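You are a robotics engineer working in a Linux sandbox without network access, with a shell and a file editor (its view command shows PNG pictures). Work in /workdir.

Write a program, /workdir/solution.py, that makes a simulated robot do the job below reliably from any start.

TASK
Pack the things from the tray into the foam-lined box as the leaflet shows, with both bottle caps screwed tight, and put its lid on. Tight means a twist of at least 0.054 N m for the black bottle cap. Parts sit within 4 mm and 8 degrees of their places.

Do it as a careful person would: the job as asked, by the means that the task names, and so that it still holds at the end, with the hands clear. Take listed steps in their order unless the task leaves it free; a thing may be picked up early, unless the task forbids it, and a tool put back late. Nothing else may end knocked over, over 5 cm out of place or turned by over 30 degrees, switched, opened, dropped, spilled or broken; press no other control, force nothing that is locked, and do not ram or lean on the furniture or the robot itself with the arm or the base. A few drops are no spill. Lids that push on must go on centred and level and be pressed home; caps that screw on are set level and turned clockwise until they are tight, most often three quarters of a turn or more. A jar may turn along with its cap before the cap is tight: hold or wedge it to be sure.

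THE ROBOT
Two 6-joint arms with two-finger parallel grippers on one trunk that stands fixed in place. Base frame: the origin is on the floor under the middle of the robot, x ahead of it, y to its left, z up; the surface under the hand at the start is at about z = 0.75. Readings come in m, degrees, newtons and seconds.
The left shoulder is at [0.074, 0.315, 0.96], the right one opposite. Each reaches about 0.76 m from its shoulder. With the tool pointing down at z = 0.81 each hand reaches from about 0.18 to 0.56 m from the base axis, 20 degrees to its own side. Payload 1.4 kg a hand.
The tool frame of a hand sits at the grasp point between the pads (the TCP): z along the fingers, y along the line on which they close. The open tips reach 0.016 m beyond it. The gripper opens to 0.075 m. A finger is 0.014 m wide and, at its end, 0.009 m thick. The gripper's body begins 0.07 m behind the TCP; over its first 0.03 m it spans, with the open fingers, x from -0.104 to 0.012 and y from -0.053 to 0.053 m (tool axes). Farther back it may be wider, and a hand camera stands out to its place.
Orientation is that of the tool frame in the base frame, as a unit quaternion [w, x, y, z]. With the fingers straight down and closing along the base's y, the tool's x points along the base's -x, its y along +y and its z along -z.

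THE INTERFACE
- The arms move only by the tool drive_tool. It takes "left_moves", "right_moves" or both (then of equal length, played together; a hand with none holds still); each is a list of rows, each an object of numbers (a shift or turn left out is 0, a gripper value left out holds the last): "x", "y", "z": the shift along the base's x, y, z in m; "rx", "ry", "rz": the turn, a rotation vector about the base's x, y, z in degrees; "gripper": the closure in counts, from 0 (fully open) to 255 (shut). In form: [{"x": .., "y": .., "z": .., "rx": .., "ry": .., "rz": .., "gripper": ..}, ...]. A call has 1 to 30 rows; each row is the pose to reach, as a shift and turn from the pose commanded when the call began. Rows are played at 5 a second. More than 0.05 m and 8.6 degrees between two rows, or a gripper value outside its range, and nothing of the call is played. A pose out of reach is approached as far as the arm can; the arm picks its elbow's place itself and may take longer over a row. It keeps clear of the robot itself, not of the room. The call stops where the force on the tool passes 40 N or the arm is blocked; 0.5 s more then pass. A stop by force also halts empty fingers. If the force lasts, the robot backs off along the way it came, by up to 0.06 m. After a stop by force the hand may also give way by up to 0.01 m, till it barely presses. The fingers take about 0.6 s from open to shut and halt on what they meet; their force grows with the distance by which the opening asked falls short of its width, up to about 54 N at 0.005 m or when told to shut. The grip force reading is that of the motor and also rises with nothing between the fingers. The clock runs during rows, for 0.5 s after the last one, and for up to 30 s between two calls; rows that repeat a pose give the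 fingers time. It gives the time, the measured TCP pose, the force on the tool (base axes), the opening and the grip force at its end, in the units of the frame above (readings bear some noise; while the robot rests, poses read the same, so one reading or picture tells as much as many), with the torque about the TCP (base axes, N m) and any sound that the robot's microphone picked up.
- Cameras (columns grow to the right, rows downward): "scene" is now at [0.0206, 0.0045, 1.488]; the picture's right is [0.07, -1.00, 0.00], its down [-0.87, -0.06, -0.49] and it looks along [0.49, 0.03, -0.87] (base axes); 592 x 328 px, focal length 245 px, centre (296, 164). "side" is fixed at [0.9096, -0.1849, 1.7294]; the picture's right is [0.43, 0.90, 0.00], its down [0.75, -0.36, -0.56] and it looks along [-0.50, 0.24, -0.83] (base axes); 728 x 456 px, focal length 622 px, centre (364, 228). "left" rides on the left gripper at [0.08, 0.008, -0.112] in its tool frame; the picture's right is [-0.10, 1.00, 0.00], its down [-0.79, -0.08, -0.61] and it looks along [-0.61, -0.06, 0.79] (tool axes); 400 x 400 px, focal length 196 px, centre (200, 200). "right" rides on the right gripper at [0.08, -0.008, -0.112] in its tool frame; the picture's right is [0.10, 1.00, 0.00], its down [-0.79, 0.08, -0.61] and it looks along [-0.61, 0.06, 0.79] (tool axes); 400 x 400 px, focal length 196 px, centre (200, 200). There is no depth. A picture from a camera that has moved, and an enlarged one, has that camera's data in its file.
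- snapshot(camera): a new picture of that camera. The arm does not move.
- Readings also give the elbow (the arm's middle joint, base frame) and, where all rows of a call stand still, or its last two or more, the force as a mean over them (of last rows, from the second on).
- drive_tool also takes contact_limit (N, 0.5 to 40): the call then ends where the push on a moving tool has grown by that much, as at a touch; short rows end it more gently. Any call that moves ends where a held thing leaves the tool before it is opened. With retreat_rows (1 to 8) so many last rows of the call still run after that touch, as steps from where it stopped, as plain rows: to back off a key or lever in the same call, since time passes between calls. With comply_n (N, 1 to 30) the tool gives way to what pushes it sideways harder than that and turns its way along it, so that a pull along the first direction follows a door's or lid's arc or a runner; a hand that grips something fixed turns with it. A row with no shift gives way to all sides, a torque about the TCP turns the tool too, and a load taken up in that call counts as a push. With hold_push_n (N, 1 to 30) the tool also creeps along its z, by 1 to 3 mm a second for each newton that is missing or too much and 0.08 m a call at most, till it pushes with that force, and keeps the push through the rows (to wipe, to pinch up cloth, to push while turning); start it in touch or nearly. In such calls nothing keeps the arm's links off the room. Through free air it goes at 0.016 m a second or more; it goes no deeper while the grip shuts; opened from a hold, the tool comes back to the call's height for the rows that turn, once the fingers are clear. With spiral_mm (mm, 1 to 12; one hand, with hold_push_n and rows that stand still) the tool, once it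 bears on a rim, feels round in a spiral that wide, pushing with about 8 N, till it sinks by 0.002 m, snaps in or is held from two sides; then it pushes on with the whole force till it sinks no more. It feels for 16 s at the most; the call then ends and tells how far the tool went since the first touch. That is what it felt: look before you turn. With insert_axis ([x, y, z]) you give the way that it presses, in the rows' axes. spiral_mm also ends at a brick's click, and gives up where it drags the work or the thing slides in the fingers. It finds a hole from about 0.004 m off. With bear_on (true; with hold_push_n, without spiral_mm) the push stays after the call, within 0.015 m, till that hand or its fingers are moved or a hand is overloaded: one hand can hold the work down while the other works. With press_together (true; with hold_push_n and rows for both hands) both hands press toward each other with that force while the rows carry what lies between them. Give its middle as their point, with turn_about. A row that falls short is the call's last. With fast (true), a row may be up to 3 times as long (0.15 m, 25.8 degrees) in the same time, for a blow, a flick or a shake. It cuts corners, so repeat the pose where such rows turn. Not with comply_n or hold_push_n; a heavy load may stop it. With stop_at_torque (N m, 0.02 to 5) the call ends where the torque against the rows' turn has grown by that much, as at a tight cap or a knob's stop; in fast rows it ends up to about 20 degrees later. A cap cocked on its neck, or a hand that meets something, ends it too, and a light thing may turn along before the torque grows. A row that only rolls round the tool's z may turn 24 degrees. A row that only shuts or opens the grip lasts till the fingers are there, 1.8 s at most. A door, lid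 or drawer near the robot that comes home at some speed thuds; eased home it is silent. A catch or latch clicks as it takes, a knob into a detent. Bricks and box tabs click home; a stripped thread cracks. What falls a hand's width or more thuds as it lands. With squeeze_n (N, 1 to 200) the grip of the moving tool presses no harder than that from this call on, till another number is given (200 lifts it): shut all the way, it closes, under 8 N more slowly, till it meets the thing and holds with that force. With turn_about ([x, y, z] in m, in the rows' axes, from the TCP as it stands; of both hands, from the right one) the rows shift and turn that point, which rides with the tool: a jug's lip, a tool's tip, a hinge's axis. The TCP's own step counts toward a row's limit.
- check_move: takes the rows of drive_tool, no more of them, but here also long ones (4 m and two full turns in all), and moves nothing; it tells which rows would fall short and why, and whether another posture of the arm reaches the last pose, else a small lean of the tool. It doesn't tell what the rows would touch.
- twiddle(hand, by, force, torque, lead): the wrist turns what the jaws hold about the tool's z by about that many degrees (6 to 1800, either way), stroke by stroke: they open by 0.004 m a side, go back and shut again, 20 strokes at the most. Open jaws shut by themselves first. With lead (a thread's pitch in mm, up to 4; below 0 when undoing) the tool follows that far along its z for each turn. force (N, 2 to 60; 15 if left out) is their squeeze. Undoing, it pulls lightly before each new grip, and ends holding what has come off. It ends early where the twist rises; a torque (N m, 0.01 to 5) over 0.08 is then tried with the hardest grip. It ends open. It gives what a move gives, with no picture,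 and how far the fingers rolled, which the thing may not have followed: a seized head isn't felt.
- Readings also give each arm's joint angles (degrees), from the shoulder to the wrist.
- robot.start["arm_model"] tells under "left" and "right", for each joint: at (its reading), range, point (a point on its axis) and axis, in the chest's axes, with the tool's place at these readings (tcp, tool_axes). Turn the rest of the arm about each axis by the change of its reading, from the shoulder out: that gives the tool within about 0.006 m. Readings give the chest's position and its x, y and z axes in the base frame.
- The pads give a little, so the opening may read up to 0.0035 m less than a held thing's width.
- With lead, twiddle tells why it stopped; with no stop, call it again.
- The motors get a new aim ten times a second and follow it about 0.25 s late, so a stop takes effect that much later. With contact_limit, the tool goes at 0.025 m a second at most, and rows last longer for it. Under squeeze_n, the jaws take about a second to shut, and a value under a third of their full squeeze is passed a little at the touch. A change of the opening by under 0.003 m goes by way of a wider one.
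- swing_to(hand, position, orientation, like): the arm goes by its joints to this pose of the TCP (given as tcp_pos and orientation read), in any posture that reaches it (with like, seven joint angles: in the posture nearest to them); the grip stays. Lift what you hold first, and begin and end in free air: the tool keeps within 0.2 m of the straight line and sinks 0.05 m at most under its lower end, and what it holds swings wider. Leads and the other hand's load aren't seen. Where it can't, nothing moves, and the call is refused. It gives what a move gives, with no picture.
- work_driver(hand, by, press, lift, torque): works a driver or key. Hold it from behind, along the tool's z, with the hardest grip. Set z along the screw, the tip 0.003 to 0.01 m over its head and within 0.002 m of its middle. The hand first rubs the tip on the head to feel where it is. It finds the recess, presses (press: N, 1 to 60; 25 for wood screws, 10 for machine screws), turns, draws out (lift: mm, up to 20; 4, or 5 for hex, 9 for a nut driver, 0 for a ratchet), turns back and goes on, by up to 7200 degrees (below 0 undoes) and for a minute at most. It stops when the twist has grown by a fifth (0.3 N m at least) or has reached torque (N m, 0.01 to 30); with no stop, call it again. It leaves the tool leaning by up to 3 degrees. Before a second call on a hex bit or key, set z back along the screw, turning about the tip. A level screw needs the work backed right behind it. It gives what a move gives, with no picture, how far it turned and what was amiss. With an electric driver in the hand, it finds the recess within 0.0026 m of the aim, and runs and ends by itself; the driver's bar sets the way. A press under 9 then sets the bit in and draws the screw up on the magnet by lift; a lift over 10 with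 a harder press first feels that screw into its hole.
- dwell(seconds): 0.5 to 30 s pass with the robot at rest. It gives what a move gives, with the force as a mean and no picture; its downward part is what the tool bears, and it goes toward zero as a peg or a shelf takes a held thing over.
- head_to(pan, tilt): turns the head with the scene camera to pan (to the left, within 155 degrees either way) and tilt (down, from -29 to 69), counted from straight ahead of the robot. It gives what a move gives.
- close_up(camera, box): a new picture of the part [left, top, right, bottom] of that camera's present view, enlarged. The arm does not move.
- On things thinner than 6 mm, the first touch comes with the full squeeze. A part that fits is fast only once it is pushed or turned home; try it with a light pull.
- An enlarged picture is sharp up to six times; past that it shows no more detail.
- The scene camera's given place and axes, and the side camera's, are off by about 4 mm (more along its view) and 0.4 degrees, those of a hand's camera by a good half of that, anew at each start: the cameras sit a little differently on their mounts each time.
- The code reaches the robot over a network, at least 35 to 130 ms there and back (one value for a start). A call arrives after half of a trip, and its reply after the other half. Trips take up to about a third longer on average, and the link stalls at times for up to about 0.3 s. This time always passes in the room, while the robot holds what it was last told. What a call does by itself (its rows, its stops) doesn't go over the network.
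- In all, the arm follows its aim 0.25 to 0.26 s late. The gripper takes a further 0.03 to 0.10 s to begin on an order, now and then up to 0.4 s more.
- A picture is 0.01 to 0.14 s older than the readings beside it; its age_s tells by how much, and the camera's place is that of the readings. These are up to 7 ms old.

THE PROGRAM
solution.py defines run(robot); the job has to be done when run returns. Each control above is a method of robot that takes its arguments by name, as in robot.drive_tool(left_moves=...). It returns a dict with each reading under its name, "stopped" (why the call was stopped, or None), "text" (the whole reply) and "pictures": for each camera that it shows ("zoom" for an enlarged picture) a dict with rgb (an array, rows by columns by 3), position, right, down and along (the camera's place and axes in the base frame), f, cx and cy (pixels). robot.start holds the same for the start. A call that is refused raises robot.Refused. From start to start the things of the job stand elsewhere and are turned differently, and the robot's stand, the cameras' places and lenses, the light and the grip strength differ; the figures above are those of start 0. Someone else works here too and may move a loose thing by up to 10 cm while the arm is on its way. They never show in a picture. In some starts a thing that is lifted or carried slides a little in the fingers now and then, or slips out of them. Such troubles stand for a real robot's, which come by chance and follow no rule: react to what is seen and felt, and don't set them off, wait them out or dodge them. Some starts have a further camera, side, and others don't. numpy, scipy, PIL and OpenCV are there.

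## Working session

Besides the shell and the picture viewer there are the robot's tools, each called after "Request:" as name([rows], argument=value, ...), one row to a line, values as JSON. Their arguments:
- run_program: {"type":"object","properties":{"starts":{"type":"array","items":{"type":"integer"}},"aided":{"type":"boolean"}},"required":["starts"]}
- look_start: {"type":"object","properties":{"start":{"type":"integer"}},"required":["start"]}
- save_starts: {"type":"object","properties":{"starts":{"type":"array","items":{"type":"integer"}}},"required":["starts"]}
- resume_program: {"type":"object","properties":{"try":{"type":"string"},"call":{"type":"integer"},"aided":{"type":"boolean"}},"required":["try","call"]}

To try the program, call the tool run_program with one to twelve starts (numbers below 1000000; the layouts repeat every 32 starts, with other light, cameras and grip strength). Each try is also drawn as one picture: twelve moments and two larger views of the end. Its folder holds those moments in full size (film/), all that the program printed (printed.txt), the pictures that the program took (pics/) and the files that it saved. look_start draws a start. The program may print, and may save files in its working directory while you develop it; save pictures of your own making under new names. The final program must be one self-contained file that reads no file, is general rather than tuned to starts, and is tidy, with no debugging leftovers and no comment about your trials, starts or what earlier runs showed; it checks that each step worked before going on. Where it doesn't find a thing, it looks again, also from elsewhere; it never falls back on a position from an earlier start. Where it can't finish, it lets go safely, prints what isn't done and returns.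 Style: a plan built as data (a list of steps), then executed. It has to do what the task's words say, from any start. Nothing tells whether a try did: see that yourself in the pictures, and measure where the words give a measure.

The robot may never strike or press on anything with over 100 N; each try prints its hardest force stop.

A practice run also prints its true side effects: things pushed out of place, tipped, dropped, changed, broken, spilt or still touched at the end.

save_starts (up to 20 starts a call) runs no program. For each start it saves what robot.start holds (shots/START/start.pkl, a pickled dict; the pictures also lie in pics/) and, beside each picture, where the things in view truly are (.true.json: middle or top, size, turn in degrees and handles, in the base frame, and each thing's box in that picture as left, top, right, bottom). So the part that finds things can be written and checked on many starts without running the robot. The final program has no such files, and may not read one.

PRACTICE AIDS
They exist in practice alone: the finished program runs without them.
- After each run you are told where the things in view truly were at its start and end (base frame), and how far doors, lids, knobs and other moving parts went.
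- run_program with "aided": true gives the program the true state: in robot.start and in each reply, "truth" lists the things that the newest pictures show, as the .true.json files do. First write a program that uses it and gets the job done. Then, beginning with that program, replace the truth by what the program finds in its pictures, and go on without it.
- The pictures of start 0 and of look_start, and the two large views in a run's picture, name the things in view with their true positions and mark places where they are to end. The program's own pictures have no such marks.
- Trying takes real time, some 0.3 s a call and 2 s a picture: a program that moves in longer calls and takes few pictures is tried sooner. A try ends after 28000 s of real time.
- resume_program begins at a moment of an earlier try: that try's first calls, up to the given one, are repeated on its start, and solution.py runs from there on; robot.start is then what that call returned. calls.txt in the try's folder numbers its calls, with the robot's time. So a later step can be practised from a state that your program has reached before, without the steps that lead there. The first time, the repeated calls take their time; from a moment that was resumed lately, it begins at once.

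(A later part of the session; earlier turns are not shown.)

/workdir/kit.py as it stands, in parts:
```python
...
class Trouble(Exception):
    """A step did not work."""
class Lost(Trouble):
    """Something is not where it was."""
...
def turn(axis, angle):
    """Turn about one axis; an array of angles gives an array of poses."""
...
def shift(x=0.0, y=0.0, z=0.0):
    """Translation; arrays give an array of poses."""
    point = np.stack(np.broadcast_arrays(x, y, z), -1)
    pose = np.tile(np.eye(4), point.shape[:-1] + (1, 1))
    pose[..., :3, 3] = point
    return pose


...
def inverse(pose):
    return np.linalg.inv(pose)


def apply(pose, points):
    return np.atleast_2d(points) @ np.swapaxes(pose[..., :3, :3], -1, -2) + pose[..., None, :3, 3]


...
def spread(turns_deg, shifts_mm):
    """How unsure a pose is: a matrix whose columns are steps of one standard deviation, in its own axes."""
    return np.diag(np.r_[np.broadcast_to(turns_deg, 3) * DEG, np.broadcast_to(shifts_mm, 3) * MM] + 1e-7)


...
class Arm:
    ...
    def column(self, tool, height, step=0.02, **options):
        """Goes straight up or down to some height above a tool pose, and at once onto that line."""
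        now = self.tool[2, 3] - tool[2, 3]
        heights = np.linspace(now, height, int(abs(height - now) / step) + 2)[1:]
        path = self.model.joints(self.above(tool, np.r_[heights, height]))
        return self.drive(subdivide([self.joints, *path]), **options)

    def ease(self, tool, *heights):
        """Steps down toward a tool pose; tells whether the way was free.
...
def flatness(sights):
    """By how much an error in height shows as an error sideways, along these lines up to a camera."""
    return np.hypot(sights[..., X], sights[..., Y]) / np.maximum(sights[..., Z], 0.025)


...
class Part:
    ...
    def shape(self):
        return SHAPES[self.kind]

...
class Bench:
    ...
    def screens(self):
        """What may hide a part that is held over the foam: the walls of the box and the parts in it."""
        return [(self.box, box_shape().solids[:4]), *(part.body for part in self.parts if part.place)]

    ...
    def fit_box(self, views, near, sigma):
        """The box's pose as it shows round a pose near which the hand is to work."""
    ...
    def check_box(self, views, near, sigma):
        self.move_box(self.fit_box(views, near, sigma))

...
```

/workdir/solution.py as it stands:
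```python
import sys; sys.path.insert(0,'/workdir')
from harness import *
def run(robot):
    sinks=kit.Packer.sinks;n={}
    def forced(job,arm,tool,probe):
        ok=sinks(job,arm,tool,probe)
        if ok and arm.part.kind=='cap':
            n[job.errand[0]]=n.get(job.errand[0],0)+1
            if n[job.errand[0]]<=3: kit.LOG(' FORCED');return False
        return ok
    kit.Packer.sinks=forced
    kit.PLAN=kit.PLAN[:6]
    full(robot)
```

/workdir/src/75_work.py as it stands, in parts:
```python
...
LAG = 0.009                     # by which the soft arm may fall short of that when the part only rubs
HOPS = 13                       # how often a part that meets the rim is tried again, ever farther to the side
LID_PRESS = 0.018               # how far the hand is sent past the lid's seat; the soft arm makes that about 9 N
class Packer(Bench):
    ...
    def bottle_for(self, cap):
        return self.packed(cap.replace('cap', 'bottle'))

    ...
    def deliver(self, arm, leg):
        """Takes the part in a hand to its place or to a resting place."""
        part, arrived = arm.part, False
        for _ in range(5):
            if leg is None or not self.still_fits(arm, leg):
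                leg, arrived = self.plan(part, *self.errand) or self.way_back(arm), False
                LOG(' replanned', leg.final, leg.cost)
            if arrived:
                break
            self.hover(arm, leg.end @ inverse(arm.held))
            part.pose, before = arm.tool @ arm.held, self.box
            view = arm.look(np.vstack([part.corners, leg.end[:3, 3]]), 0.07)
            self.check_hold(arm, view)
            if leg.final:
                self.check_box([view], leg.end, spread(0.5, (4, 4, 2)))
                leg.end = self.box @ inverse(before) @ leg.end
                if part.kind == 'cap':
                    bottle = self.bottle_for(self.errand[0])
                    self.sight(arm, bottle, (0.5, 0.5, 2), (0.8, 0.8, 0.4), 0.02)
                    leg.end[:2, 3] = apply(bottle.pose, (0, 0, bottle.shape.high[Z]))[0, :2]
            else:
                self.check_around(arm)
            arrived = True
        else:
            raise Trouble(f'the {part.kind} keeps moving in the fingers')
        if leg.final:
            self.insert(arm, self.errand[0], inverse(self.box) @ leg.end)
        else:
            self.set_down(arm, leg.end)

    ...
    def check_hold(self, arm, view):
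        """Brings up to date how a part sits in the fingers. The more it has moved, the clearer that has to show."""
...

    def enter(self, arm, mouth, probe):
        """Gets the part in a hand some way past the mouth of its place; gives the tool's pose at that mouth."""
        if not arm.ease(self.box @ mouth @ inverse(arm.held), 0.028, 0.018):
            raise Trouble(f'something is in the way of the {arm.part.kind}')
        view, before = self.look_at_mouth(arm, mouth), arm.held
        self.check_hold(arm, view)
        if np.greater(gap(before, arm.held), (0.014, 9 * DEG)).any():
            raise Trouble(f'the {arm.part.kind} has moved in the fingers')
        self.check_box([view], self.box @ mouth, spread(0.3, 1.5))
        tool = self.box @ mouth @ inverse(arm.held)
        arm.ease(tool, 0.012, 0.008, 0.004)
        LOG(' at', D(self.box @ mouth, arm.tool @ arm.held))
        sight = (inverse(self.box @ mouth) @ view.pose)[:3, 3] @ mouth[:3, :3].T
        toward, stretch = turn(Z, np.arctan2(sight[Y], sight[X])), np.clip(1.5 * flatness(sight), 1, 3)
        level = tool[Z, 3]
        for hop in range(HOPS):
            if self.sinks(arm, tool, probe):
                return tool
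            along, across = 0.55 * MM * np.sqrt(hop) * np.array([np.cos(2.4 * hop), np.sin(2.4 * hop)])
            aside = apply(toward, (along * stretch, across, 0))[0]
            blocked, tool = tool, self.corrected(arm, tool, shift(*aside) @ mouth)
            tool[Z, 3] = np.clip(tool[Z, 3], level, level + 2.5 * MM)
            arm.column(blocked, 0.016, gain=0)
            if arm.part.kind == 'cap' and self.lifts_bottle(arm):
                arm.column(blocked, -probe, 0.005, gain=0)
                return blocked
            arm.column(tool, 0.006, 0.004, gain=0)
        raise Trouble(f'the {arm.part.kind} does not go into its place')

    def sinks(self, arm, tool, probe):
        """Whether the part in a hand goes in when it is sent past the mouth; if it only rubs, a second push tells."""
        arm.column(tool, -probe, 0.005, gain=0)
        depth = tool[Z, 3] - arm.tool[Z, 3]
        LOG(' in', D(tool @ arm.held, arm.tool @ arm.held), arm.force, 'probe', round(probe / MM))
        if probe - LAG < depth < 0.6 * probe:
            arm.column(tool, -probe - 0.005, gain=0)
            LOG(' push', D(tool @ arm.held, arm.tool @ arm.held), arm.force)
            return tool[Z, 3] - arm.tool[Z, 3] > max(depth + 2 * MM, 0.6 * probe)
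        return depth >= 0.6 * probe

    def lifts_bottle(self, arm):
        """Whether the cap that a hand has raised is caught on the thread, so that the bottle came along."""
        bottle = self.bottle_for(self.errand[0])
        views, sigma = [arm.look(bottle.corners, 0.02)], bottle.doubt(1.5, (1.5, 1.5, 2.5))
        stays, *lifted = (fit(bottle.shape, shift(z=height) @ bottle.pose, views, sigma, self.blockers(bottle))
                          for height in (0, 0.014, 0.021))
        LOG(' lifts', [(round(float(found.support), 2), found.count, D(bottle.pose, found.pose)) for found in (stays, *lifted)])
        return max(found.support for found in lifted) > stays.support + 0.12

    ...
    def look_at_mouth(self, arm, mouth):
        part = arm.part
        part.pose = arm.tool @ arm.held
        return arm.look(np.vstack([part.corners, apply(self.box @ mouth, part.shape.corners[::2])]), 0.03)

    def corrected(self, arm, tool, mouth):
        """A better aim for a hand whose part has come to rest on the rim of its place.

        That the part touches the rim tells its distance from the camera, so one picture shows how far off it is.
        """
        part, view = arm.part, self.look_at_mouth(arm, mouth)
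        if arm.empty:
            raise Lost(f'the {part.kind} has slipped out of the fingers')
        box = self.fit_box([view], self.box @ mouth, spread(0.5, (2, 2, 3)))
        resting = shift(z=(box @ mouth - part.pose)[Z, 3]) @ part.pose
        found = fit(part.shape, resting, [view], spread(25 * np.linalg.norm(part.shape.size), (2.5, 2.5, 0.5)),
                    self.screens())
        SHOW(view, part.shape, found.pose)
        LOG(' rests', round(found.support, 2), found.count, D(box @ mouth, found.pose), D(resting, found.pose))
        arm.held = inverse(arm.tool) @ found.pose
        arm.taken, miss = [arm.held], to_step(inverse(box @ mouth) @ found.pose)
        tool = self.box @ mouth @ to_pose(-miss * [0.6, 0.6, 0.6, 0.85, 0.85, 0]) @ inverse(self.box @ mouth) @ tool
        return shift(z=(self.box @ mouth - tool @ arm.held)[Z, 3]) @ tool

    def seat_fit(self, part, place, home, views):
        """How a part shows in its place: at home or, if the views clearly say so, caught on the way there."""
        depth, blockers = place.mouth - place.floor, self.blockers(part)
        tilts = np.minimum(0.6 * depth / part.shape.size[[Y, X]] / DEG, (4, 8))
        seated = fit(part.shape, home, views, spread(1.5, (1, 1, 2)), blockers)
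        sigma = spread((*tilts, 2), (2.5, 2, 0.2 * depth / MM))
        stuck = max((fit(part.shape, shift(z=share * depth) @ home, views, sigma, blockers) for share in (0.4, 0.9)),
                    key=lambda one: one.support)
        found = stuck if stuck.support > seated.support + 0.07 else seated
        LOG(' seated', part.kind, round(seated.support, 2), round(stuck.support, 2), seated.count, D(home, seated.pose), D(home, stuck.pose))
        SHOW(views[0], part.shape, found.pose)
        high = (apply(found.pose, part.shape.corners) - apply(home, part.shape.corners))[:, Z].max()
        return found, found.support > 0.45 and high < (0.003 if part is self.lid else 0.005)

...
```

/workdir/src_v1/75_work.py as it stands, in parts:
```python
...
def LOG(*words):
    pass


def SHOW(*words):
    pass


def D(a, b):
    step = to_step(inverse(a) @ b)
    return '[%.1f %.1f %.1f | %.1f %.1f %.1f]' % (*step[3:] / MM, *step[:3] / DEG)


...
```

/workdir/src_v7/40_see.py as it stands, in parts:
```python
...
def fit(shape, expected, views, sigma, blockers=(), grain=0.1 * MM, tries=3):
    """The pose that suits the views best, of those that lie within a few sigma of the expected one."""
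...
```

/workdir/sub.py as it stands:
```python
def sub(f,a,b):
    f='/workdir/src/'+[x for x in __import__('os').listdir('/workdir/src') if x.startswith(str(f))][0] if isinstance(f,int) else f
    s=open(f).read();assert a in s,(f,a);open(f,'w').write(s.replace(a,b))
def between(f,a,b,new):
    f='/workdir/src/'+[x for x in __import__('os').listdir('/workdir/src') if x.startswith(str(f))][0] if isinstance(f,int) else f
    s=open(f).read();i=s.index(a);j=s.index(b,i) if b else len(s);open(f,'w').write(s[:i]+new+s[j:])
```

```bash
cd /workdir; ls -la --time-style=full-iso runs/039_start*/log.txt runs/039_start*/solution.py runs/039_start*/job1.pkl; for s in 219 157 148; do echo == $s; grep -E '  (in|push|lifts|FORCED|at|rests) |FORCED|TROUBLE|seated|screwed| cost ' runs/039_start$s/log.txt | cut -c1-260 | head -90; done
```

```text
-rw-r--r-- 1 agent agent 977196 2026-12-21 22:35:16.900405519 +0000 runs/039_start148/job1.pkl
-rw-r--r-- 1 agent agent  11157 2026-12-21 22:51:03.568665948 +0000 runs/039_start148/log.txt
-rw-r--r-- 1 agent agent    435 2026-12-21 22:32:54.029403283 +0000 runs/039_start148/solution.py
-rw-r--r-- 1 agent agent 977185 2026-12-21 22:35:22.792392405 +0000 runs/039_start157/job1.pkl
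-rw-r--r-- 1 agent agent  20870 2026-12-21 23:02:13.240420789 +0000 runs/039_start157/log.txt
-rw-r--r-- 1 agent agent    435 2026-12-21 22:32:54.573917711 +0000 runs/039_start157/solution.py
-rw-r--r-- 1 agent agent 977198 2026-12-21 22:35:17.123221897 +0000 runs/039_start219/job1.pkl
-rw-r--r-- 1 agent agent  19662 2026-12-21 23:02:06.126580050 +0000 runs/039_start219/log.txt
-rw-r--r-- 1 agent agent    435 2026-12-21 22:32:53.169248954 +0000 runs/039_start219/solution.py
== 219
[87 225s 60c] teal bottle teal bottle left final cost 3.6 slant 15 tilt 0 [ 3.365  0.    50.557] [ 0. -1.  0.]
[107 256s 67c]  at [-0.1 -0.5 4.4 | -0.2 -0.0 0.1]
[108 258s 67c]  in [-0.3 0.0 -13.6 | -0.2 0.0 0.1] [ 0.6  0.9 -0.5] probe 13
[113 263s 67c]  seated teal bottle 0.73 0.73 121 [0.0 -0.1 -0.2 | 0.5 0.3 0.0] [0.3 -0.2 1.5 | 0.2 1.2 0.1]
[120 278s 70c] brown bottle brown bottle left final cost 3.5 slant 15 tilt 0 [-3.365  0.    50.557] [0. 1. 0.]
[140 309s 73c]  at [-2.1 -0.2 0.7 | 0.0 0.3 0.1]
[141 310s 73c]  in [0.4 0.3 -11.2 | 0.1 0.0 -0.1] [-0.3 -0.5  0.4] probe 13
[146 315s 74c]  seated brown bottle 0.73 0.65 122 [0.1 0.4 -0.6 | 0.1 -0.8 -0.3] [-0.8 0.4 2.7 | 0.2 -2.3 -0.3]
[146 315s 86c] cap teal cap right final cost 4.8 slant 0 tilt -0 [ 0.   0.  26.6] [-0.5   -0.866  0.   ]
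[172 370s 88c]  at [0.5 0.1 3.8 | -0.3 -0.2 -0.1]
[173 371s 88c]  in [-0.3 0.3 -5.9 | 0.1 -0.0 -0.1] [0.8 0.  1.6] probe 6
[173 371s 88c]  FORCED
[174 371s 88c]  rests 0.66 42 [2.8 -1.2 -0.1 | 0.1 -0.1 -0.1] [3.2 -1.5 -0.1 | 0.0 -0.1 0.0]
[176 373s 89c]  lifts [(0.79, 60, '[-0.9 0.5 1.9 | 0.3 -0.5 -0.1]'), (0.94, 58, '[-1.1 0.5 15.0 | 0.3 0.1 -0.2]'), (0.95, 58, '[-0.8 0.5 19.1 | 0.4 -0.4 0.0]')]
[181 378s 89c]  seated cap 0.82 0.82 68 [0.2 0.9 0.2 | -0.3 -0.8 0.0] [0.4 1.0 2.2 | 0.7 0.3 0.1]
[224 464s 91c]  screwed 546 0.84 [0.6 -0.4 1.7 | 0.8 1.3 0.0] [ 19.08  -54.267  63.775]
[224 464s 97c] cap brown cap left askew cost 7.9 slant 30 tilt 0 [ 1.813  6.764 21.657] [ 0.966 -0.259  0.   ]
[250 522s 116c] cap brown cap left final cost 3.8 slant 15 tilt 0 [-3.203 -3.203 26.004] [ 0.707 -0.707  0.   ]
[272 552s 118c]  at [0.4 -0.1 4.1 | -0.2 0.0 0.0]
[273 554s 118c]  in [0.3 0.7 -3.6 | 0.2 0.0 0.0] [-0.5 -1.4  0. ] probe 6
[273 554s 118c]  FORCED
[274 554s 118c]  rests 0.65 41 [1.3 1.4 -0.0 | 0.3 -0.0 -0.1] [0.7 0.6 -0.0 | 0.0 -0.1 0.0]
[276 555s 118c]  lifts [(0.72, 32, '[-0.6 0.8 0.2 | -0.4 -0.9 0.1]'), (0.66, 35, '[-0.9 0.9 14.1 | -0.2 -0.2 0.2]'), (0.65, 67, '[-0.8 0.4 20.7 | -1.1 -0.1 0.0]')]
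[278 558s 118c]  in [-1.2 1.6 0.4 | 0.6 0.2 0.0] [ 1.2 -1.3  3.2] probe 6
[279 558s 118c]  push [-1.5 5.3 0.2 | 1.5 -0.0 0.2] [ 1.2 -1.4  3.5]
[280 558s 119c]  rests 0.76 43 [-1.2 4.6 0.1 | 1.4 -0.2 0.1] [-0.6 -0.8 0.1 | -0.1 -0.2 0.0]
[282 560s 119c]  lifts [(0.72, 35, '[-0.4 1.0 0.3 | -0.7 -0.9 0.1]'), (0.67, 35, '[-0.5 0.5 14.4 | -0.5 -0.7 0.1]'), (0.67, 75, '[-0.3 0.3 19.7 | -0.9 -1.2 0.0]')]
[284 562s 119c]  in [-0.7 3.9 -0.8 | 1.1 -0.0 -0.1] [-0.8  1.1  2.5] probe 6
[285 564s 119c]  push [-0.3 5.9 -1.0 | 1.6 -0.2 -0.1] [ 0.5 -1.5  2.9]
[286 564s 119c]  rests 0.76 42 [-1.1 1.6 0.1 | 0.9 -0.2 -0.2] [-0.1 0.3 0.1 | 0.2 0.0 -0.0]
[288 565s 119c]  lifts [(0.72, 60, '[-0.0 -0.2 -0.5 | 0.1 -0.4 0.2]'), (0.56, 79, '[-0.2 0.4 13.7 | -1.0 -0.9 0.2]'), (0.59, 92, '[-0.2 -0.5 20.0 | -1.1 -0.3 -0.1]')]
[290 568s 119c]  in [-1.2 2.2 0.1 | 0.8 0.2 -0.0] [ 0.6 -0.8  2.5] probe 6
[291 569s 120c]  push [-1.0 5.0 -0.2 | 1.5 0.1 -0.0] [ 1.4 -1.6  4.5]
[292 569s 120c]  rests 0.77 44 [-0.2 -2.3 0.2 | 0.6 0.2 0.1] [-0.0 0.1 0.2 | 0.4 0.0 -0.0]
[294 570s 120c]  lifts [(0.69, 99, '[0.2 -0.6 0.5 | -0.4 0.1 -0.1]'), (0.61, 61, '[0.4 -0.1 13.1 | 1.1 -0.5 0.1]'), (0.62, 89, '[0.3 -0.5 19.8 | -1.0 -0.6 -0.2]')]
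[296 573s 120c]  in [-0.7 2.9 0.2 | 0.8 -0.0 0.1] [ 2.2 -0.4  2.2] probe 6
[297 574s 120c]  push [-0.1 4.6 -0.3 | 1.4 -0.2 -0.0] [1.5 0.4 4.2]
[298 574s 120c]  rests 0.77 42 [1.2 0.5 0.1 | 0.2 -0.0 0.1] [-0.0 0.0 0.1 | 0.0 0.2 -0.0]
[300 575s 121c]  lifts [(0.68, 94, '[0.7 -1.0 -0.4 | 0.6 -0.2 -0.0]'), (0.65, 48, '[0.5 -0.2 14.2 | -0.1 -0.4 -0.1]'), (0.64, 83, '[0.7 -1.5 19.9 | -1.1 -0.1 -0.1]')]
[302 578s 121c]  in [-0.9 4.8 0.4 | 1.3 0.0 0.1] [ 1.7 -1.1  3.3] probe 6
[303 579s 121c]  push [0.5 4.9 -0.9 | 1.5 -0.3 0.1] [ 0.8 -0.3  4.2]
[304 579s 121c]  rests 0.76 43 [-2.1 -0.3 0.1 | 0.4 0.0 0.2] [0.1 -0.0 0.1 | 0.2 -0.0 0.0]
[306 580s 121c]  lifts [(0.72, 74, '[1.3 -1.1 0.2 | -0.0 -0.2 0.2]'), (0.61, 55, '[0.8 0.1 12.8 | 1.0 0.4 0.2]'), (0.56, 64, '[0.1 1.4 22.2 | -1.4 0.5 -0.1]')]
[308 584s 121c]  in [-1.1 2.2 -0.3 | 0.9 -0.1 0.1] [-1.3  1.2  0.9] probe 6
[309 585s 121c]  push [-0.8 3.9 -0.4 | 1.4 -0.2 0.1] [ 0.7 -0.4  4.5]
[310 585s 121c]  rests 0.78 41 [1.8 -1.7 0.1 | -0.1 0.1 -0.1] [-0.1 -0.0 0.1 | -0.1 0.1 0.0]
[312 586s 122c]  lifts [(0.71, 50, '[0.3 -0.3 -0.2 | 0.4 0.2 -0.0]'), (0.53, 92, '[0.3 0.2 12.7 | 0.1 -0.1 -0.3]'), (0.54, 106, '[0.5 -0.9 19.4 | -1.3 0.0 -0.0]')]
[314 589s 122c]  in [-0.8 2.7 0.1 | 1.0 -0.0 0.2] [ 1.4 -0.1  2.3] probe 6
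[315 590s 122c]  push [-0.1 4.4 -0.4 | 1.5 -0.3 0.2] [ 1.3 -0.8  4.6]
[316 590s 122c]  rests 0.8 42 [-0.4 2.2 0.1 | 0.1 -0.2 0.1] [0.1 0.0 0.1 | 0.1 -0.1 0.0]
[318 591s 122c]  lifts [(0.72, 65, '[0.9 0.4 0.7 | -0.6 -0.8 0.1]'), (0.56, 93, '[1.0 -0.3 14.9 | -0.2 -0.7 0.1]'), (0.57, 112, '[1.1 -0.6 20.2 | -1.1 -1.0 -0.1]')]
[320 594s 122c]  in [0.0 2.2 0.3 | 0.9 0.1 -0.1] [0.5 0.1 2.6] probe 6
[321 595s 122c]  push [0.6 3.2 -0.5 | 1.2 -0.1 -0.1] [ 1.  -0.2  4.2]
[322 595s 122c]  rests 0.77 42 [-0.4 -3.4 0.1 | -0.2 0.2 -0.2] [-0.1 0.1 0.1 | 0.0 0.1 0.0]
[324 596s 122c]  lifts [(0.74, 60, '[1.1 -0.5 -0.3 | 0.5 -0.2 -0.4]'), (0.57, 75, '[1.2 -0.8 13.9 | -0.0 -0.6 -0.0]'), (0.57, 108, '[1.3 -1.2 20.0 | -1.1 -1.2 -0.2]')]
[326 599s 122c]  in [-1.3 1.9 0.1 | 0.9 0.3 0.2] [1.2 0.1 1.5] probe 6
[327 600s 122c]  push [-1.1 2.1 -1.1 | 1.1 0.3 0.1] [0.7 0.  3.2]
[328 600s 123c]  rests 0.79 41 [1.5 0.2 0.1 | -0.2 0.4 -0.0] [0.1 -0.0 0.1 | 0.0 -0.1 0.0]
[330 602s 123c]  lifts [(0.68, 39, '[0.6 0.2 -0.8 | 0.3 0.1 0.1]'), (0.51, 90, '[0.7 0.7 14.0 | -0.3 -0.9 -0.0]'), (0.62, 102, '[1.1 -0.5 19.9 | -1.2 -1.2 -0.2]')]
[332 605s 123c]  in [-0.6 2.4 0.0 | 0.7 0.1 -0.1] [0.4 0.4 2.2] probe 6
[333 606s 123c]  push [0.6 3.3 -0.8 | 0.9 -0.4 -0.2] [-1.1  1.8  3.5]
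[334 606s 123c]  rests 0.81 41 [-1.3 1.8 0.1 | -0.1 -0.3 -0.1] [-0.1 0.1 0.1 | 0.1 0.2 0.0]
[336 607s 123c]  lifts [(0.71, 44, '[0.5 0.0 0.3 | -0.3 -0.0 -0.2]'), (0.53, 82, '[0.5 0.1 14.0 | -0.2 0.2 0.3]'), (0.53, 76, '[0.8 -0.5 20.9 | 0.2 -0.1 -0.3]')]
[338 609s 123c]  in [-0.8 4.2 -0.0 | 1.4 0.3 0.0] [0.  0.5 2.1] probe 6
[339 610s 123c]  push [-0.5 4.9 -0.4 | 1.6 0.2 -0.1] [ 2.2 -0.9  4.6]
[340 610s 123c]  rests 0.79 44 [0.5 -1.1 0.1 | 0.7 0.2 -0.1] [0.1 -0.0 0.1 | 0.1 -0.1 0.0]
[342 612s 124c]  lifts [(0.68, 74, '[1.1 -0.6 0.3 | 0.1 -0.2 0.1]'), (0.54, 74, '[0.1 -0.3 14.0 | -1.2 0.5 0.1]'), (0.62, 97, '[1.3 -1.0 19.6 | -1.0 -1.0 -0.2]')]
[344 614s 124c]  in [-1.9 3.5 0.4 | 0.9 0.2 0.2] [ 0.6 -0.7  4.4] probe 6
[345 615s 124c]  push [-1.3 3.3 -0.6 | 1.0 0.1 -0.0] [ 1.3 -0.4  2.7]
[346 615s 124c]  rests 0.78 40 [-0.4 2.1 0.1 | -0.2 0.1 0.0] [-0.0 0.0 0.1 | 0.1 -0.0 0.0]
[348 617s 124c]  lifts [(0.69, 51, '[0.4 -0.3 0.7 | -0.4 0.0 -0.3]'), (0.5, 62, '[0.5 -0.2 14.3 | -0.3 0.3 -0.0]'), (0.52, 102, '[1.3 -1.4 20.0 | -0.9 -0.7 -0.0]')]
[349 618s 124c] TROUBLE screw on the brown bottle's cap Trouble('the cap does not go into its place') enter:2040<insert:2067<deliver:1918<pack:1889<screw_on:2218
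[406 753s 138c] cap brown cap left final cost 4.7 slant 15 tilt 0 [-1.172  4.375 26.004] [0.966 0.259 0.   ]
[414 766s 138c] TROUBLE screw on the brown bottle's cap Lost('the cap is not where it was') sight:1726<reach_round:1958<pick:1967<pack:1888<screw_on:2218
[460 873s 155c] cap brown cap left final cost 5.2 slant 0 tilt 0 [ 0.   0.  26.6] [-0.966  0.259  0.   ]
[480 905s 156c]  at [0.4 0.4 2.8 | 0.1 -0.0 0.2]
[481 907s 156c]  in [1.2 -1.1 -0.9 | -0.2 -0.1 -0.2] [-1.4  0.1  0.8] probe 6
[482 908s 156c]  push [0.9 -0.7 -6.8 | -0.0 -0.0 -0.2] [ 0.6 -1.3  3. ]
[482 908s 156c]  FORCED
[483 908s 157c]  rests 0.6 46 [-0.6 -3.7 -0.1 | 0.1 -0.0 -0.2] [-1.5 -3.4 -0.1 | 0.2 -0.1 0.0]
[485 909s 157c]  lifts [(0.55, 107, '[-2.3 -0.5 2.7 | -1.0 -0.1 -0.3]'), (0.75, 111, '[-2.2 -0.5 14.2 | -1.1 -0.1 -0.2]'), (0.72, 111, '[-2.2 -0.2 18.8 | -0.2 0.3 -0.0]')]
[490 915s 157c]  seated cap 0.79 0.76 69 [-1.1 0.3 -0.5 | -0.1 -0.3 -0.0] [-1.5 -0.8 1.8 | -1.5 0.2 0.0]
[531 1006s 159c]  screwed 552 0.85 [0.4 -0.4 -2.1 | 1.3 0.8 0.0] [-18.41  -54.831  59.896]
== 157
[98 240s 61c] teal bottle teal bottle left final cost 4.1 slant 30 tilt 0 [ 0.    -6.5   49.258] [-1.  0.  0.]
[116 268s 63c]  at [-0.4 -0.3 5.5 | 0.1 0.2 0.0]
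[117 269s 63c]  in [-0.1 -0.1 -11.2 | -0.2 0.1 -0.3] [-2.   2.5  0.5] probe 14
[122 275s 64c]  seated teal bottle 0.72 0.66 148 [0.6 -0.6 0.3 | 0.1 -0.0 0.5] [-1.1 -2.8 8.0 | 5.5 0.8 0.8]
[126 283s 67c] brown bottle brown bottle left final cost 4.6 slant 30 tilt 0 [ 3.     0.    41.196] [ 0. -1.  0.]
[147 309s 69c]  at [0.1 -1.1 4.2 | -0.0 -0.1 0.1]
[148 310s 69c]  in [-1.3 -1.2 -4.6 | -0.4 0.3 0.1] [-2.   0.9 -1.6] probe 9
[149 311s 69c]  push [-1.5 -0.6 -9.1 | -0.2 0.3 0.1] [-1.3  1.1 -0.6]
[154 316s 69c]  seated brown bottle 0.74 0.75 109 [-0.4 0.5 -0.8 | 0.7 -1.1 0.1] [0.4 0.6 2.6 | 0.6 1.7 1.1]
[154 316s 78c] cap teal cap right final cost 4.4 slant 15 tilt -0 [-3.753  0.    23.106] [ 0. -1.  0.]
[202 380s 80c]  at [-0.3 0.9 2.8 | 0.4 0.1 -0.1]
[203 381s 80c]  in [0.3 -0.5 -5.5 | -0.0 0.0 0.3] [2.9 1.  1. ] probe 6
[203 381s 80c]  FORCED
[204 381s 80c]  rests 0.68 45 [1.7 -0.4 -0.1 | -0.0 0.1 0.3] [1.4 0.5 -0.0 | -0.1 0.0 -0.0]
[206 383s 80c]  lifts [(0.89, 25, '[1.4 -0.5 0.7 | -0.3 0.9 0.0]'), (0.97, 29, '[0.5 -1.1 14.0 | 0.1 0.0 0.2]'), (0.9, 41, '[-0.1 -1.4 20.9 | 0.1 0.2 0.2]')]
[208 385s 81c]  in [1.2 -0.3 -5.8 | -0.1 -0.1 0.2] [0.1 0.4 1.2] probe 6
[208 385s 81c]  FORCED
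[209 385s 81c]  rests 0.7 49 [2.0 0.1 -0.0 | -0.1 -0.1 0.1] [-0.0 -0.0 -0.0 | 0.0 -0.0 -0.0]
[211 387s 81c]  lifts [(0.93, 24, '[1.6 -0.8 0.8 | -0.2 0.9 0.1]'), (0.93, 54, '[1.0 -1.1 14.2 | 0.4 -0.3 0.2]'), (0.9, 43, '[0.1 -1.7 20.3 | 0.3 -0.2 0.3]')]
[213 389s 81c]  in [2.3 0.1 -5.9 | -0.2 -0.2 0.3] [-1.   0.3  0.8] probe 6
[213 389s 81c]  FORCED
[214 389s 81c]  rests 0.71 39 [1.1 1.4 0.0 | -0.1 -0.1 0.0] [-0.0 0.0 0.0 | 0.0 -0.0 -0.0]
[216 391s 81c]  lifts [(0.93, 23, '[1.6 -0.8 0.8 | -0.1 1.0 -0.1]'), (0.93, 30, '[0.3 -1.7 13.7 | 0.5 -0.4 0.1]'), (0.91, 41, '[0.0 -1.8 20.9 | 0.4 -0.1 0.2]')]
[218 393s 81c]  in [3.0 0.3 -5.8 | -0.3 -0.5 0.3] [0.4 0.5 1.2] probe 6
[222 398s 82c]  seated cap 0.85 0.79 63 [0.2 -0.8 -0.1 | 0.6 -0.1 0.0] [0.6 -1.2 2.4 | -0.1 0.1 0.0]
[269 489s 84c]  screwed 558 0.85 [-0.5 1.5 -0.6 | -3.5 -0.4 -0.2] [ 17.568 -55.697  61.422]
[269 489s 88c] cap brown cap left rest cost 7.0 slant 0 tilt 0 [ 0.   0.  23.6] [0.966 0.259 0.   ]
[293 529s 93c] cap brown cap right final cost 4.6 slant 15 tilt -0 [ 0.     3.753 23.106] [-1.  0.  0.]
[338 582s 94c]  at [0.6 0.5 3.7 | 0.1 -0.5 0.0]
[339 583s 94c]  in [-0.5 -0.1 -5.4 | -0.2 0.3 0.0] [1.1 0.  0.7] probe 6
[339 583s 94c]  FORCED
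[340 583s 95c]  rests 0.74 47 [0.1 -1.0 -0.0 | -0.1 0.2 0.1] [0.4 -1.5 -0.0 | 0.0 -0.0 0.0]
[342 584s 95c]  lifts [(0.96, 41, '[0.2 -0.7 -0.0 | -0.0 0.0 -0.1]'), (0.76, 53, '[0.2 -0.6 13.8 | 0.2 -0.1 -0.1]'), (0.71, 46, '[1.0 -0.2 19.2 | -0.3 0.3 0.1]')]
[344 587s 95c]  in [-1.0 -0.3 -4.8 | -0.1 0.4 -0.1] [0.4 0.7 1.2] probe 6
[344 587s 95c]  FORCED
[345 587s 95c]  rests 0.78 46 [-1.0 -0.9 -0.1 | -0.0 0.2 -0.1] [-0.0 0.2 -0.1 | -0.0 -0.1 0.0]
[347 589s 95c]  lifts [(0.93, 50, '[0.6 -0.8 0.5 | -0.1 -0.5 0.3]'), (0.77, 62, '[0.5 -0.6 13.7 | 0.1 -0.0 -0.0]'), (0.67, 43, '[0.8 -0.5 20.4 | 0.1 -0.2 -0.4]')]
[349 592s 95c]  in [-1.6 -1.4 1.0 | -0.8 0.4 -0.2] [2.8 0.1 3. ] probe 6
[350 592s 95c]  push [-1.7 -4.0 -0.0 | -1.6 0.7 0.2] [-0.8 -0.7  3.3]
[351 592s 96c]  rests 0.83 42 [-0.1 -2.2 0.1 | -1.8 0.4 0.2] [-0.3 1.2 0.2 | -0.3 0.1 -0.0]
[353 594s 96c]  lifts [(0.84, 29, '[0.3 -0.7 -0.3 | 0.2 -0.1 0.2]'), (0.79, 57, '[2.1 0.5 12.7 | 0.2 0.4 0.4]'), (0.67, 43, '[1.1 -0.3 21.6 | 0.1 -0.0 -0.1]')]
[355 596s 96c]  in [-1.3 -2.2 0.7 | -0.6 0.4 0.1] [-0.3 -0.3  3.6] probe 6
[356 598s 96c]  push [-1.3 -3.8 0.6 | -1.1 0.5 0.4] [ 0.8 -0.3  4.2]
[357 598s 96c]  rests 0.82 41 [-1.2 1.4 0.1 | -0.1 0.0 0.2] [-0.0 0.2 0.1 | 0.1 0.0 0.0]
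[359 599s 96c]  lifts [(0.89, 65, '[1.5 -0.6 0.5 | -0.2 -0.3 0.3]'), (0.73, 59, '[0.6 -0.7 13.0 | -0.9 0.4 -0.1]'), (0.69, 40, '[-2.9 0.0 22.2 | -0.2 -0.3 -0.1]')]
[361 602s 96c]  in [-2.4 -0.5 0.3 | -0.4 0.6 -0.1] [ 0.3 -0.3  2.7] probe 6
[362 603s 96c]  push [-2.5 -3.1 -0.1 | -1.3 0.7 -0.1] [ 1.  -0.9  5.2]
[363 603s 97c]  rests 0.83 41 [-0.2 -1.1 0.1 | -0.1 0.3 -0.3] [-0.1 0.0 0.1 | 0.2 0.1 -0.0]
[365 604s 97c]  lifts [(0.86, 43, '[0.9 -1.0 -0.1 | -0.4 -0.0 0.0]'), (0.71, 70, '[2.6 0.0 14.0 | -0.8 1.0 -0.1]'), (0.53, 63, '[1.1 1.0 20.1 | 0.1 0.8 -0.0]')]
[367 607s 97c]  in [-1.5 -1.8 0.3 | -0.5 0.7 0.2] [ 1.3 -1.3  3.6] probe 6
[368 608s 97c]  push [-1.7 -3.7 0.3 | -1.1 0.8 0.2] [2.9 0.  6.4]
[369 608s 97c]  rests 0.83 42 [1.1 1.8 0.1 | -0.2 0.0 0.2] [0.1 -0.1 0.1 | -0.3 -0.1 -0.0]
[371 609s 97c]  lifts [(0.88, 67, '[2.2 -0.7 0.7 | -0.3 -0.3 0.2]'), (0.76, 65, '[0.9 0.8 13.1 | 0.4 1.4 0.5]'), (0.51, 58, '[0.7 0.7 20.4 | -0.1 0.4 0.1]')]
[373 612s 97c]  in [-1.5 -1.0 0.2 | -0.4 0.2 0.1] [ 0.6 -0.6  2.6] probe 6
[374 613s 97c]  push [-1.3 -2.9 -0.5 | -1.1 0.3 0.1] [0.3 0.  5.2]
[375 613s 98c]  rests 0.8 43 [-1.6 -0.7 0.2 | 0.1 -0.3 -0.1] [-0.0 -0.0 0.2 | -0.0 0.1 -0.0]
[377 614s 98c]  lifts [(0.91, 58, '[1.5 -0.6 0.3 | -0.1 -0.2 0.2]'), (0.75, 55, '[0.7 -0.4 14.0 | 0.0 -0.6 0.0]'), (0.74, 33, '[-2.8 0.1 22.7 | -0.3 -0.4 -0.2]')]
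[379 617s 98c]  in [-1.0 -1.1 0.2 | -0.3 0.3 0.0] [-0.2  0.2  1.9] probe 6
[380 618s 98c]  push [-1.1 -2.5 -0.7 | -0.8 0.4 0.1] [ 0.5 -0.8  4.5]
[381 618s 98c]  rests 0.82 41 [2.9 -0.1 0.1 | 0.4 -0.0 -0.1] [-0.0 0.0 0.1 | 0.1 0.0 -0.0]
[383 619s 98c]  lifts [(0.86, 50, '[1.1 -1.0 0.4 | -0.6 0.7 -0.2]'), (0.68, 58, '[1.0 0.6 13.4 | -0.2 0.7 0.4]'), (0.72, 64, '[1.8 1.1 20.7 | 0.5 0.1 0.2]')]
[385 622s 98c]  in [-1.6 -1.5 0.6 | -0.6 0.6 0.1] [0.5 0.  2.9] probe 6
[386 623s 98c]  push [-1.2 -2.1 -0.6 | -1.1 0.6 0.0] [ 0.3 -0.4  4.3]
[387 623s 99c]  rests 0.85 41 [-1.9 2.2 0.1 | -0.2 0.2 0.0] [0.1 -0.0 0.1 | -0.1 -0.1 0.0]
[389 624s 99c]  lifts [(0.9, 70, '[1.7 -1.3 1.0 | -0.2 0.3 0.0]'), (0.74, 57, '[-0.1 -1.0 12.8 | -0.6 0.6 -0.2]'), (0.74, 40, '[-2.6 -0.4 21.8 | -0.2 -0.4 -0.2]')]
[391 627s 99c]  in [-2.1 -1.3 0.4 | -0.9 0.5 0.1] [ 1.1 -0.9  2.6] probe 6
[392 628s 99c]  push [-2.3 -2.4 0.1 | -1.1 0.6 0.1] [ 1.1 -0.8  3.7]
[393 628s 99c]  rests 0.84 43 [-1.0 -2.5 0.1 | -0.2 0.1 0.0] [-0.0 -0.0 0.2 | -0.1 0.1 0.0]
[395 629s 99c]  lifts [(0.8, 43, '[1.0 -1.1 -0.2 | -0.0 0.2 0.0]'), (0.74, 62, '[1.9 0.5 12.1 | 0.3 1.1 0.2]'), (0.68, 54, '[-2.8 -0.3 21.4 | -0.5 -0.1 -0.2]')]
[397 632s 99c]  in [-0.5 -1.9 0.5 | -0.5 0.2 0.1] [ 1.  -0.7  3.2] probe 6
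[398 633s 99c]  push [-0.4 -2.7 -0.6 | -0.9 0.3 0.2] [ 0.4 -0.4  4.8]
[399 633s 100c]  rests 0.83 42 [3.5 1.8 0.1 | 0.2 -0.4 0.1] [0.0 0.0 0.1 | 0.0 -0.1 -0.0]
[401 634s 100c]  lifts [(0.83, 49, '[1.2 -1.0 -0.6 | -0.1 0.3 0.1]'), (0.65, 67, '[2.0 -0.6 13.8 | -0.8 1.0 -0.1]'), (0.63, 64, '[1.6 0.5 20.9 | 0.4 -0.4 0.1]')]
[403 637s 100c]  in [-1.7 -1.4 0.3 | -0.7 0.3 -0.1] [ 1.  -0.6  2. ] probe 6
[404 638s 100c]  push [-1.2 -3.1 0.1 | -1.3 0.3 0.1] [ 1.3 -0.8  5.1]
[405 638s 100c]  rests 0.82 43 [-3.6 -0.1 0.1 | -0.3 -0.2 -0.2] [0.0 0.0 0.1 | 0.0 -0.0 0.0]
[407 639s 100c]  lifts [(0.82, 61, '[1.1 -0.5 0.2 | 0.2 0.5 0.0]'), (0.69, 54, '[0.1 -0.4 14.5 | 0.1 0.2 0.0]'), (0.69, 55, '[-2.4 0.1 21.3 | 0.6 -0.8 -0.1]')]
[409 642s 100c]  in [-1.9 -1.0 0.4 | -0.3 0.5 0.1] [ 0.6 -0.7  2.2] probe 6
[410 643s 100c]  push [-2.0 -2.1 -0.5 | -0.7 0.7 -0.0] [ 1.4 -0.4  4.2]
[411 643s 100c]  rests 0.86 42 [1.8 -1.8 0.1 | 0.4 0.2 -0.1] [0.0 -0.0 0.1 | -0.1 -0.1 0.0]
[413 644s 101c]  lifts [(0.91, 55, '[1.9 -0.8 0.4 | -0.2 -0.2 0.3]'), (0.68, 64, '[2.5 0.7 12.6 | 0.0 1.1 -0.0]'), (0.67, 54, '[-2.5 0.7 22.6 | 0.2 -0.6 -0.1]')]
[414 646s 101c] TROUBLE screw on the brown bottle's cap Trouble('the cap does not go into its place') enter:2040<insert:2067<deliver:1918<pack:1889<screw_on:2218
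[472 770s 114c] cap brown cap right final cost 6.9 slant 30 tilt 0 [-2.265  8.452 24.255] [0.966 0.259 0.   ]
[496 809s 115c]  at [0.0 0.2 4.1 | -0.1 0.1 0.1]
[497 810s 115c]  in [-0.2 0.5 -6.3 | 0.0 0.0 0.0] [ 0.4 -0.3  0.6] probe 6
[497 810s 115c]  FORCED
[498 810s 115c]  rests 0.4 42 [0.1 0.7 -0.0 | 0.1 0.0 0.1] [-0.0 0.1 -0.0 | 0.0 -0.0 -0.0]
[500 812s 116c]  lifts [(0.51, 169, '[-0.3 1.6 -1.4 | -0.3 -0.6 -0.3]'), (0.79, 143, '[-0.4 1.6 16.1 | -0.2 -0.3 -0.4]'), (0.8, 143, '[-0.5 1.6 16.3 | -0.3 -0.4 -0.4]')]
[505 818s 116c]  seated cap 0.76 0.73 73 [0.3 1.0 -1.6 | -0.3 -0.8 -0.0] [-0.6 2.9 1.4 | -1.8 0.1 -0.0]
[639 987s 118c]  screwed 564 0.88 [0.1 -0.0 0.6 | 0.3 0.4 -0.2] [-18.283 -55.158  62.647]
== 148
[86 224s 67c] teal bottle teal bottle left final cost 2.9 slant 0 tilt 0 [ 0.  0. 46.] [1. 0. 0.]
[105 250s 69c]  at [2.1 1.9 2.6 | 0.6 -0.3 0.2]
[106 251s 70c]  in [-0.9 -0.8 -11.2 | 0.0 0.1 0.1] [-1.1  0.5  0. ] probe 14
[111 257s 70c]  seated teal bottle 0.78 0.72 149 [-0.0 0.2 -1.0 | 0.9 -0.2 0.2] [-0.2 0.4 1.8 | -0.4 0.5 -0.6]
[115 264s 72c] brown bottle brown bottle left final cost 3.6 slant 15 tilt -0 [ 3.365  0.    50.557] [ 0. -1.  0.]
[135 289s 74c]  at [-0.5 -1.1 5.0 | -0.2 0.1 -0.0]
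[136 291s 74c]  in [-0.7 0.3 -14.3 | 0.1 -0.1 -0.2] [-1.1  0.7 -1.1] probe 13
[140 294s 75c]  seated brown bottle 0.81 0.78 115 [0.4 -0.4 0.5 | -0.0 1.1 0.4] [-0.2 -0.4 2.2 | 0.1 2.6 0.3]
[140 294s 82c] cap teal cap left final cost 3.8 slant 0 tilt 0 [ 0.   0.  26.6] [-0.866 -0.5    0.   ]
[164 334s 84c]  at [0.5 0.4 2.8 | 0.0 -0.1 0.3]
[165 335s 84c]  in [-0.6 -0.5 -4.4 | -0.2 -0.0 -0.0] [-0.1 -0.8  0.2] probe 6
[165 335s 84c]  FORCED
[166 335s 85c]  rests 0.65 50 [0.0 -2.2 -0.1 | -0.2 0.2 0.2] [0.7 -2.7 -0.1 | -0.1 0.2 0.0]
[168 336s 85c]  lifts [(0.78, 117, '[-0.5 1.1 -0.8 | 0.3 0.4 0.1]'), (0.56, 117, '[0.4 0.1 14.6 | -0.7 -0.2 0.1]'), (0.55, 120, '[0.2 0.3 16.9 | -1.1 -0.7 -0.4]')]
[170 339s 85c]  in [0.5 -0.1 -0.1 | -0.0 -0.5 -0.1] [ 0.4 -1.1  3.6] probe 6
[171 340s 85c]  push [0.4 0.0 -0.4 | 0.0 -0.5 -0.0] [ 1.3 -0.4  5.4]
[172 340s 85c]  rests 0.82 47 [0.4 1.6 0.1 | -0.1 -0.5 0.1] [-0.7 2.6 0.1 | -0.1 -0.0 0.0]
[174 342s 85c]  lifts [(0.8, 127, '[-0.8 0.9 -1.0 | 0.5 0.7 0.2]'), (0.6, 122, '[0.0 0.2 13.5 | -0.2 -0.2 0.0]'), (0.54, 134, '[-0.5 0.3 19.2 | -1.5 -0.1 -0.4]')]
[176 344s 85c]  in [-0.7 -1.0 -7.3 | -0.1 -0.1 0.0] [-2.   1.7 -0.4] probe 6
[176 344s 85c]  FORCED
[177 344s 86c]  rests 0.65 47 [0.6 -2.9 -0.1 | -0.1 0.7 -0.0] [1.3 -3.6 -0.1 | 0.0 0.4 -0.0]
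[179 346s 86c]  lifts [(0.57, 108, '[1.1 2.0 -0.1 | -0.2 0.5 0.7]'), (0.81, 110, '[1.9 1.4 16.0 | 0.1 0.7 1.0]'), (0.85, 122, '[1.9 1.4 18.0 | -0.4 0.2 1.2]')]
[184 352s 86c]  seated cap 0.8 0.79 69 [-0.4 0.3 0.2 | -0.3 0.2 -0.1] [-0.3 -0.1 2.5 | 0.3 0.6 0.1]
[227 441s 88c]  screwed 546 0.83 [0.4 -0.6 -0.8 | 1.5 0.6 0.2] [ 17.786 -54.676  61.169]
[227 441s 93c] cap brown cap left final cost 4.4 slant 0 tilt -0 [ 0.   0.  26.6] [-0.966 -0.259  0.   ]
[257 487s 95c]  at [0.6 -0.1 3.5 | -0.0 -0.0 -0.1]
[258 488s 95c]  in [0.3 0.2 -5.6 | 0.1 -0.1 0.1] [-0.7 -0.6  0.5] probe 6
[258 488s 95c]  FORCED
[259 488s 95c]  rests 0.68 41 [1.0 -2.8 -0.1 | 0.2 0.0 0.0] [0.5 -3.0 -0.1 | 0.2 0.0 0.0]
[261 489s 95c]  lifts [(0.75, 62, '[0.7 0.4 -0.1 | 0.2 -0.2 0.1]'), (0.63, 69, '[0.5 0.4 14.7 | -0.1 -0.5 0.5]'), (0.68, 74, '[0.9 0.3 20.4 | 0.2 -0.3 -0.4]')]
[263 492s 95c]  in [0.0 -0.9 -2.9 | 0.0 0.2 0.2] [0.7 0.  0.3] probe 6
[264 493s 95c]  push [-0.0 -1.3 -7.5 | -0.2 -0.0 0.2] [0.3 0.4 3.2]
[264 493s 95c]  FORCED
[265 493s 95c]  rests 0.66 43 [-0.3 -4.2 -0.0 | -0.4 0.1 0.2] [-0.1 -1.6 -0.1 | -0.2 0.1 0.0]
[267 494s 95c]  lifts [(0.62, 84, '[-1.4 1.9 2.0 | -1.5 -1.2 -0.8]'), (0.84, 46, '[-0.4 2.2 12.7 | 1.0 -0.4 -0.9]'), (0.81, 64, '[-0.1 2.0 18.9 | 0.8 -0.8 -1.0]')]
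[272 500s 96c]  seated cap 0.82 0.81 69 [-0.5 0.4 0.2 | -0.6 0.0 0.0] [-0.4 0.2 2.3 | 0.5 0.4 0.0]
[319 587s 98c]  screwed 558 0.85 [0.3 -0.4 2.3 | 1.0 0.5 -0.0] [-16.52  -54.842  64.177]
```

```bash
cd /workdir && grep -n "^LIFT\|FINGER_GAP =" src/*.py; grep -n "merit" -A3 src/40_see.py | head -20; python - <<'EOF'
from sub import *
between(75,'    def enter(self, arm, mouth, probe):','    def sinks(self','''    def line_up(self, arm, mouth, hop):
        """The tool pose that puts the part in a hand at the mouth of its place; from the third hop on, a little aside.

        The hand is brought close above it, so that one picture shows both the part and the place.
        """
        if arm.part.kind == 'cap':
            bottle = self.bottle_for(self.errand[0])
            self.sight(arm, bottle, (0.5, 0.5, 2), (0.8, 0.8, 0.4), 0.02)
            mouth[:2, 3] = apply(inverse(self.box) @ bottle.pose, (0, 0, bottle.shape.high[Z]))[0, :2]
        if not arm.ease(self.box @ mouth @ inverse(arm.held), 0.028, 0.018):
            raise Trouble(f'something is in the way of the {arm.part.kind}')
        view, before = self.look_at_mouth(arm, mouth), arm.held
        self.check_hold(arm, view)
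        if np.greater(gap(before, arm.held), (0.014, 9 * DEG)).any():
            raise Trouble(f'the {arm.part.kind} has moved in the fingers')
        self.check_box([view], self.box @ mouth, spread(0.3, 1.5))
        sight = (inverse(self.box) @ view.pose - mouth)[:3, 3]
        along, across = 0.6 * MM * np.sqrt(max(hop - 1, 0)) * np.array([np.cos(2.4 * hop), np.sin(2.4 * hop)])
        toward, stretch = turn(Z, np.arctan2(sight[Y], sight[X])), np.clip(1.5 * flatness(sight), 1, 3)
        return self.box @ shift(*apply(toward, (along * stretch, across, 0))[0]) @ mouth @ inverse(arm.held)

    def enter(self, arm, mouth, probe):
        """Gets the part in a hand some way past the mouth of its place; gives the tool's pose at that mouth."""
        is_cap, level = arm.part.kind == 'cap', None
        for hop in range(HOPS):
            tool = self.line_up(arm, mouth, hop)
            level = level or tool[Z, 3]
            tool[Z, 3] = np.clip(tool[Z, 3], level, level + 2.5 * MM)
            arm.ease(tool, 0.012, 0.008, 0.004)
            LOG(' at', D(self.box @ mouth, arm.tool @ arm.held))
            if self.sinks(arm, tool, probe):
                return tool
            self.check_on_rim(arm, mouth)
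            arm.column(tool, 0.013, gain=0)
            if is_cap and self.lifts_bottle(arm):
                arm.column(tool, -probe, 0.005, gain=0)
                return tool
            arm.column(tool, LIFT if is_cap else 0.04)
        raise Trouble(f'the {arm.part.kind} does not go into its place')

''')
sub(75,'''                if part.kind == 'cap':
                    bottle = self.bottle_for(self.errand[0])
                    self.sight(arm, bottle, (0.5, 0.5, 2), (0.8, 0.8, 0.4), 0.02)
                    leg.end[:2, 3] = apply(bottle.pose, (0, 0, bottle.shape.high[Z]))[0, :2]
''','')
between(75,'    def corrected(self, arm, tool, mouth):','    def seat_fit','''    def check_on_rim(self, arm, mouth):
        """Measures how a part sits in the fingers while it rests on the rim of its place.

        That it touches the rim tells its distance from the camera, which a picture alone shows poorly.
        """
        part, view = arm.part, self.look_at_mouth(arm, mouth)
        if arm.empty:
            raise Lost(f'the {part.kind} has slipped out of the fingers')
        box = self.fit_box([view], self.box @ mouth, spread(0.5, (2, 2, 3)))
        resting = shift(z=(box @ mouth - part.pose)[Z, 3]) @ part.pose
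        found = fit(part.shape, resting, [view], spread(25 * np.linalg.norm(part.shape.size), (2.5, 2.5, 0.5)),
                    self.screens())
        SHOW(view, part.shape, found.pose)
        LOG(' rests', round(found.support, 2), found.count, D(box @ mouth, found.pose), D(resting, found.pose), D(part.pose, found.pose))
        arm.held = inverse(arm.tool) @ found.pose
        arm.taken = [arm.held]

''')
sub(75,'for height in (0, 0.014, 0.021))','for height in (0, 0.013, 0.018))')
sub(75,'stays.support + 0.12','stays.support + 0.07')
sub(75,"HOPS = 13                       # how often a part that meets the rim is tried again, ever farther to the side","HOPS = 8                        # how often a part is tried, as long as it meets the rim")
EOF
sed -n '/def insert/,/def look_at_mouth/p' src/75_work.py
```

```text
src/60_plan.py:3:LIFT = 0.09         # how far a hand goes straight up from a grasp, and comes straight down
src/60_plan.py:4:FINGER_GAP = 0.004  # between each open finger and the part
91:    def merit(self):
92-        """The support, counted for less where little was in view."""
93-        return self.support * self.count / (self.count + 20)
94-
    def insert(self, arm, name, seat):
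        """Lowers the part in a hand into its place, to a pose in the box's frame, and lets it go."""
        part, place = arm.part, PLACES[name]
        depth = place.mouth - seat[Z, 3]
        with arm.trying(self.box @ seat @ inverse(arm.held)):
            tool = self.enter(arm, shift(z=depth) @ seat, min(depth, PROBE))
        if part is self.lid:
            arm.column(tool, -depth - LID_PRESS, 0.004, gain=0)
            LOG(' pressed', D(self.box @ seat, arm.tool @ arm.held), arm.force, TEXT(arm.text))
        if depth > PROBE:
            arm.column(tool, -depth, 0.004, gain=0)
            LOG(' down to', D(self.box @ seat, arm.tool @ arm.held), arm.force)
        part.pose = arm.tool @ arm.held
        self.release(arm)
        view = arm.look(part.corners, 0.03)
        self.check_box([view], part.pose, spread(0.4, (2.5, 2.5, 1.5)))
        self.check_seat(arm, part, name, standing(*seat[:2, 3], place.floor, yaw_of(seat)), [view])

    def look_at_mouth(self, arm, mouth):
```

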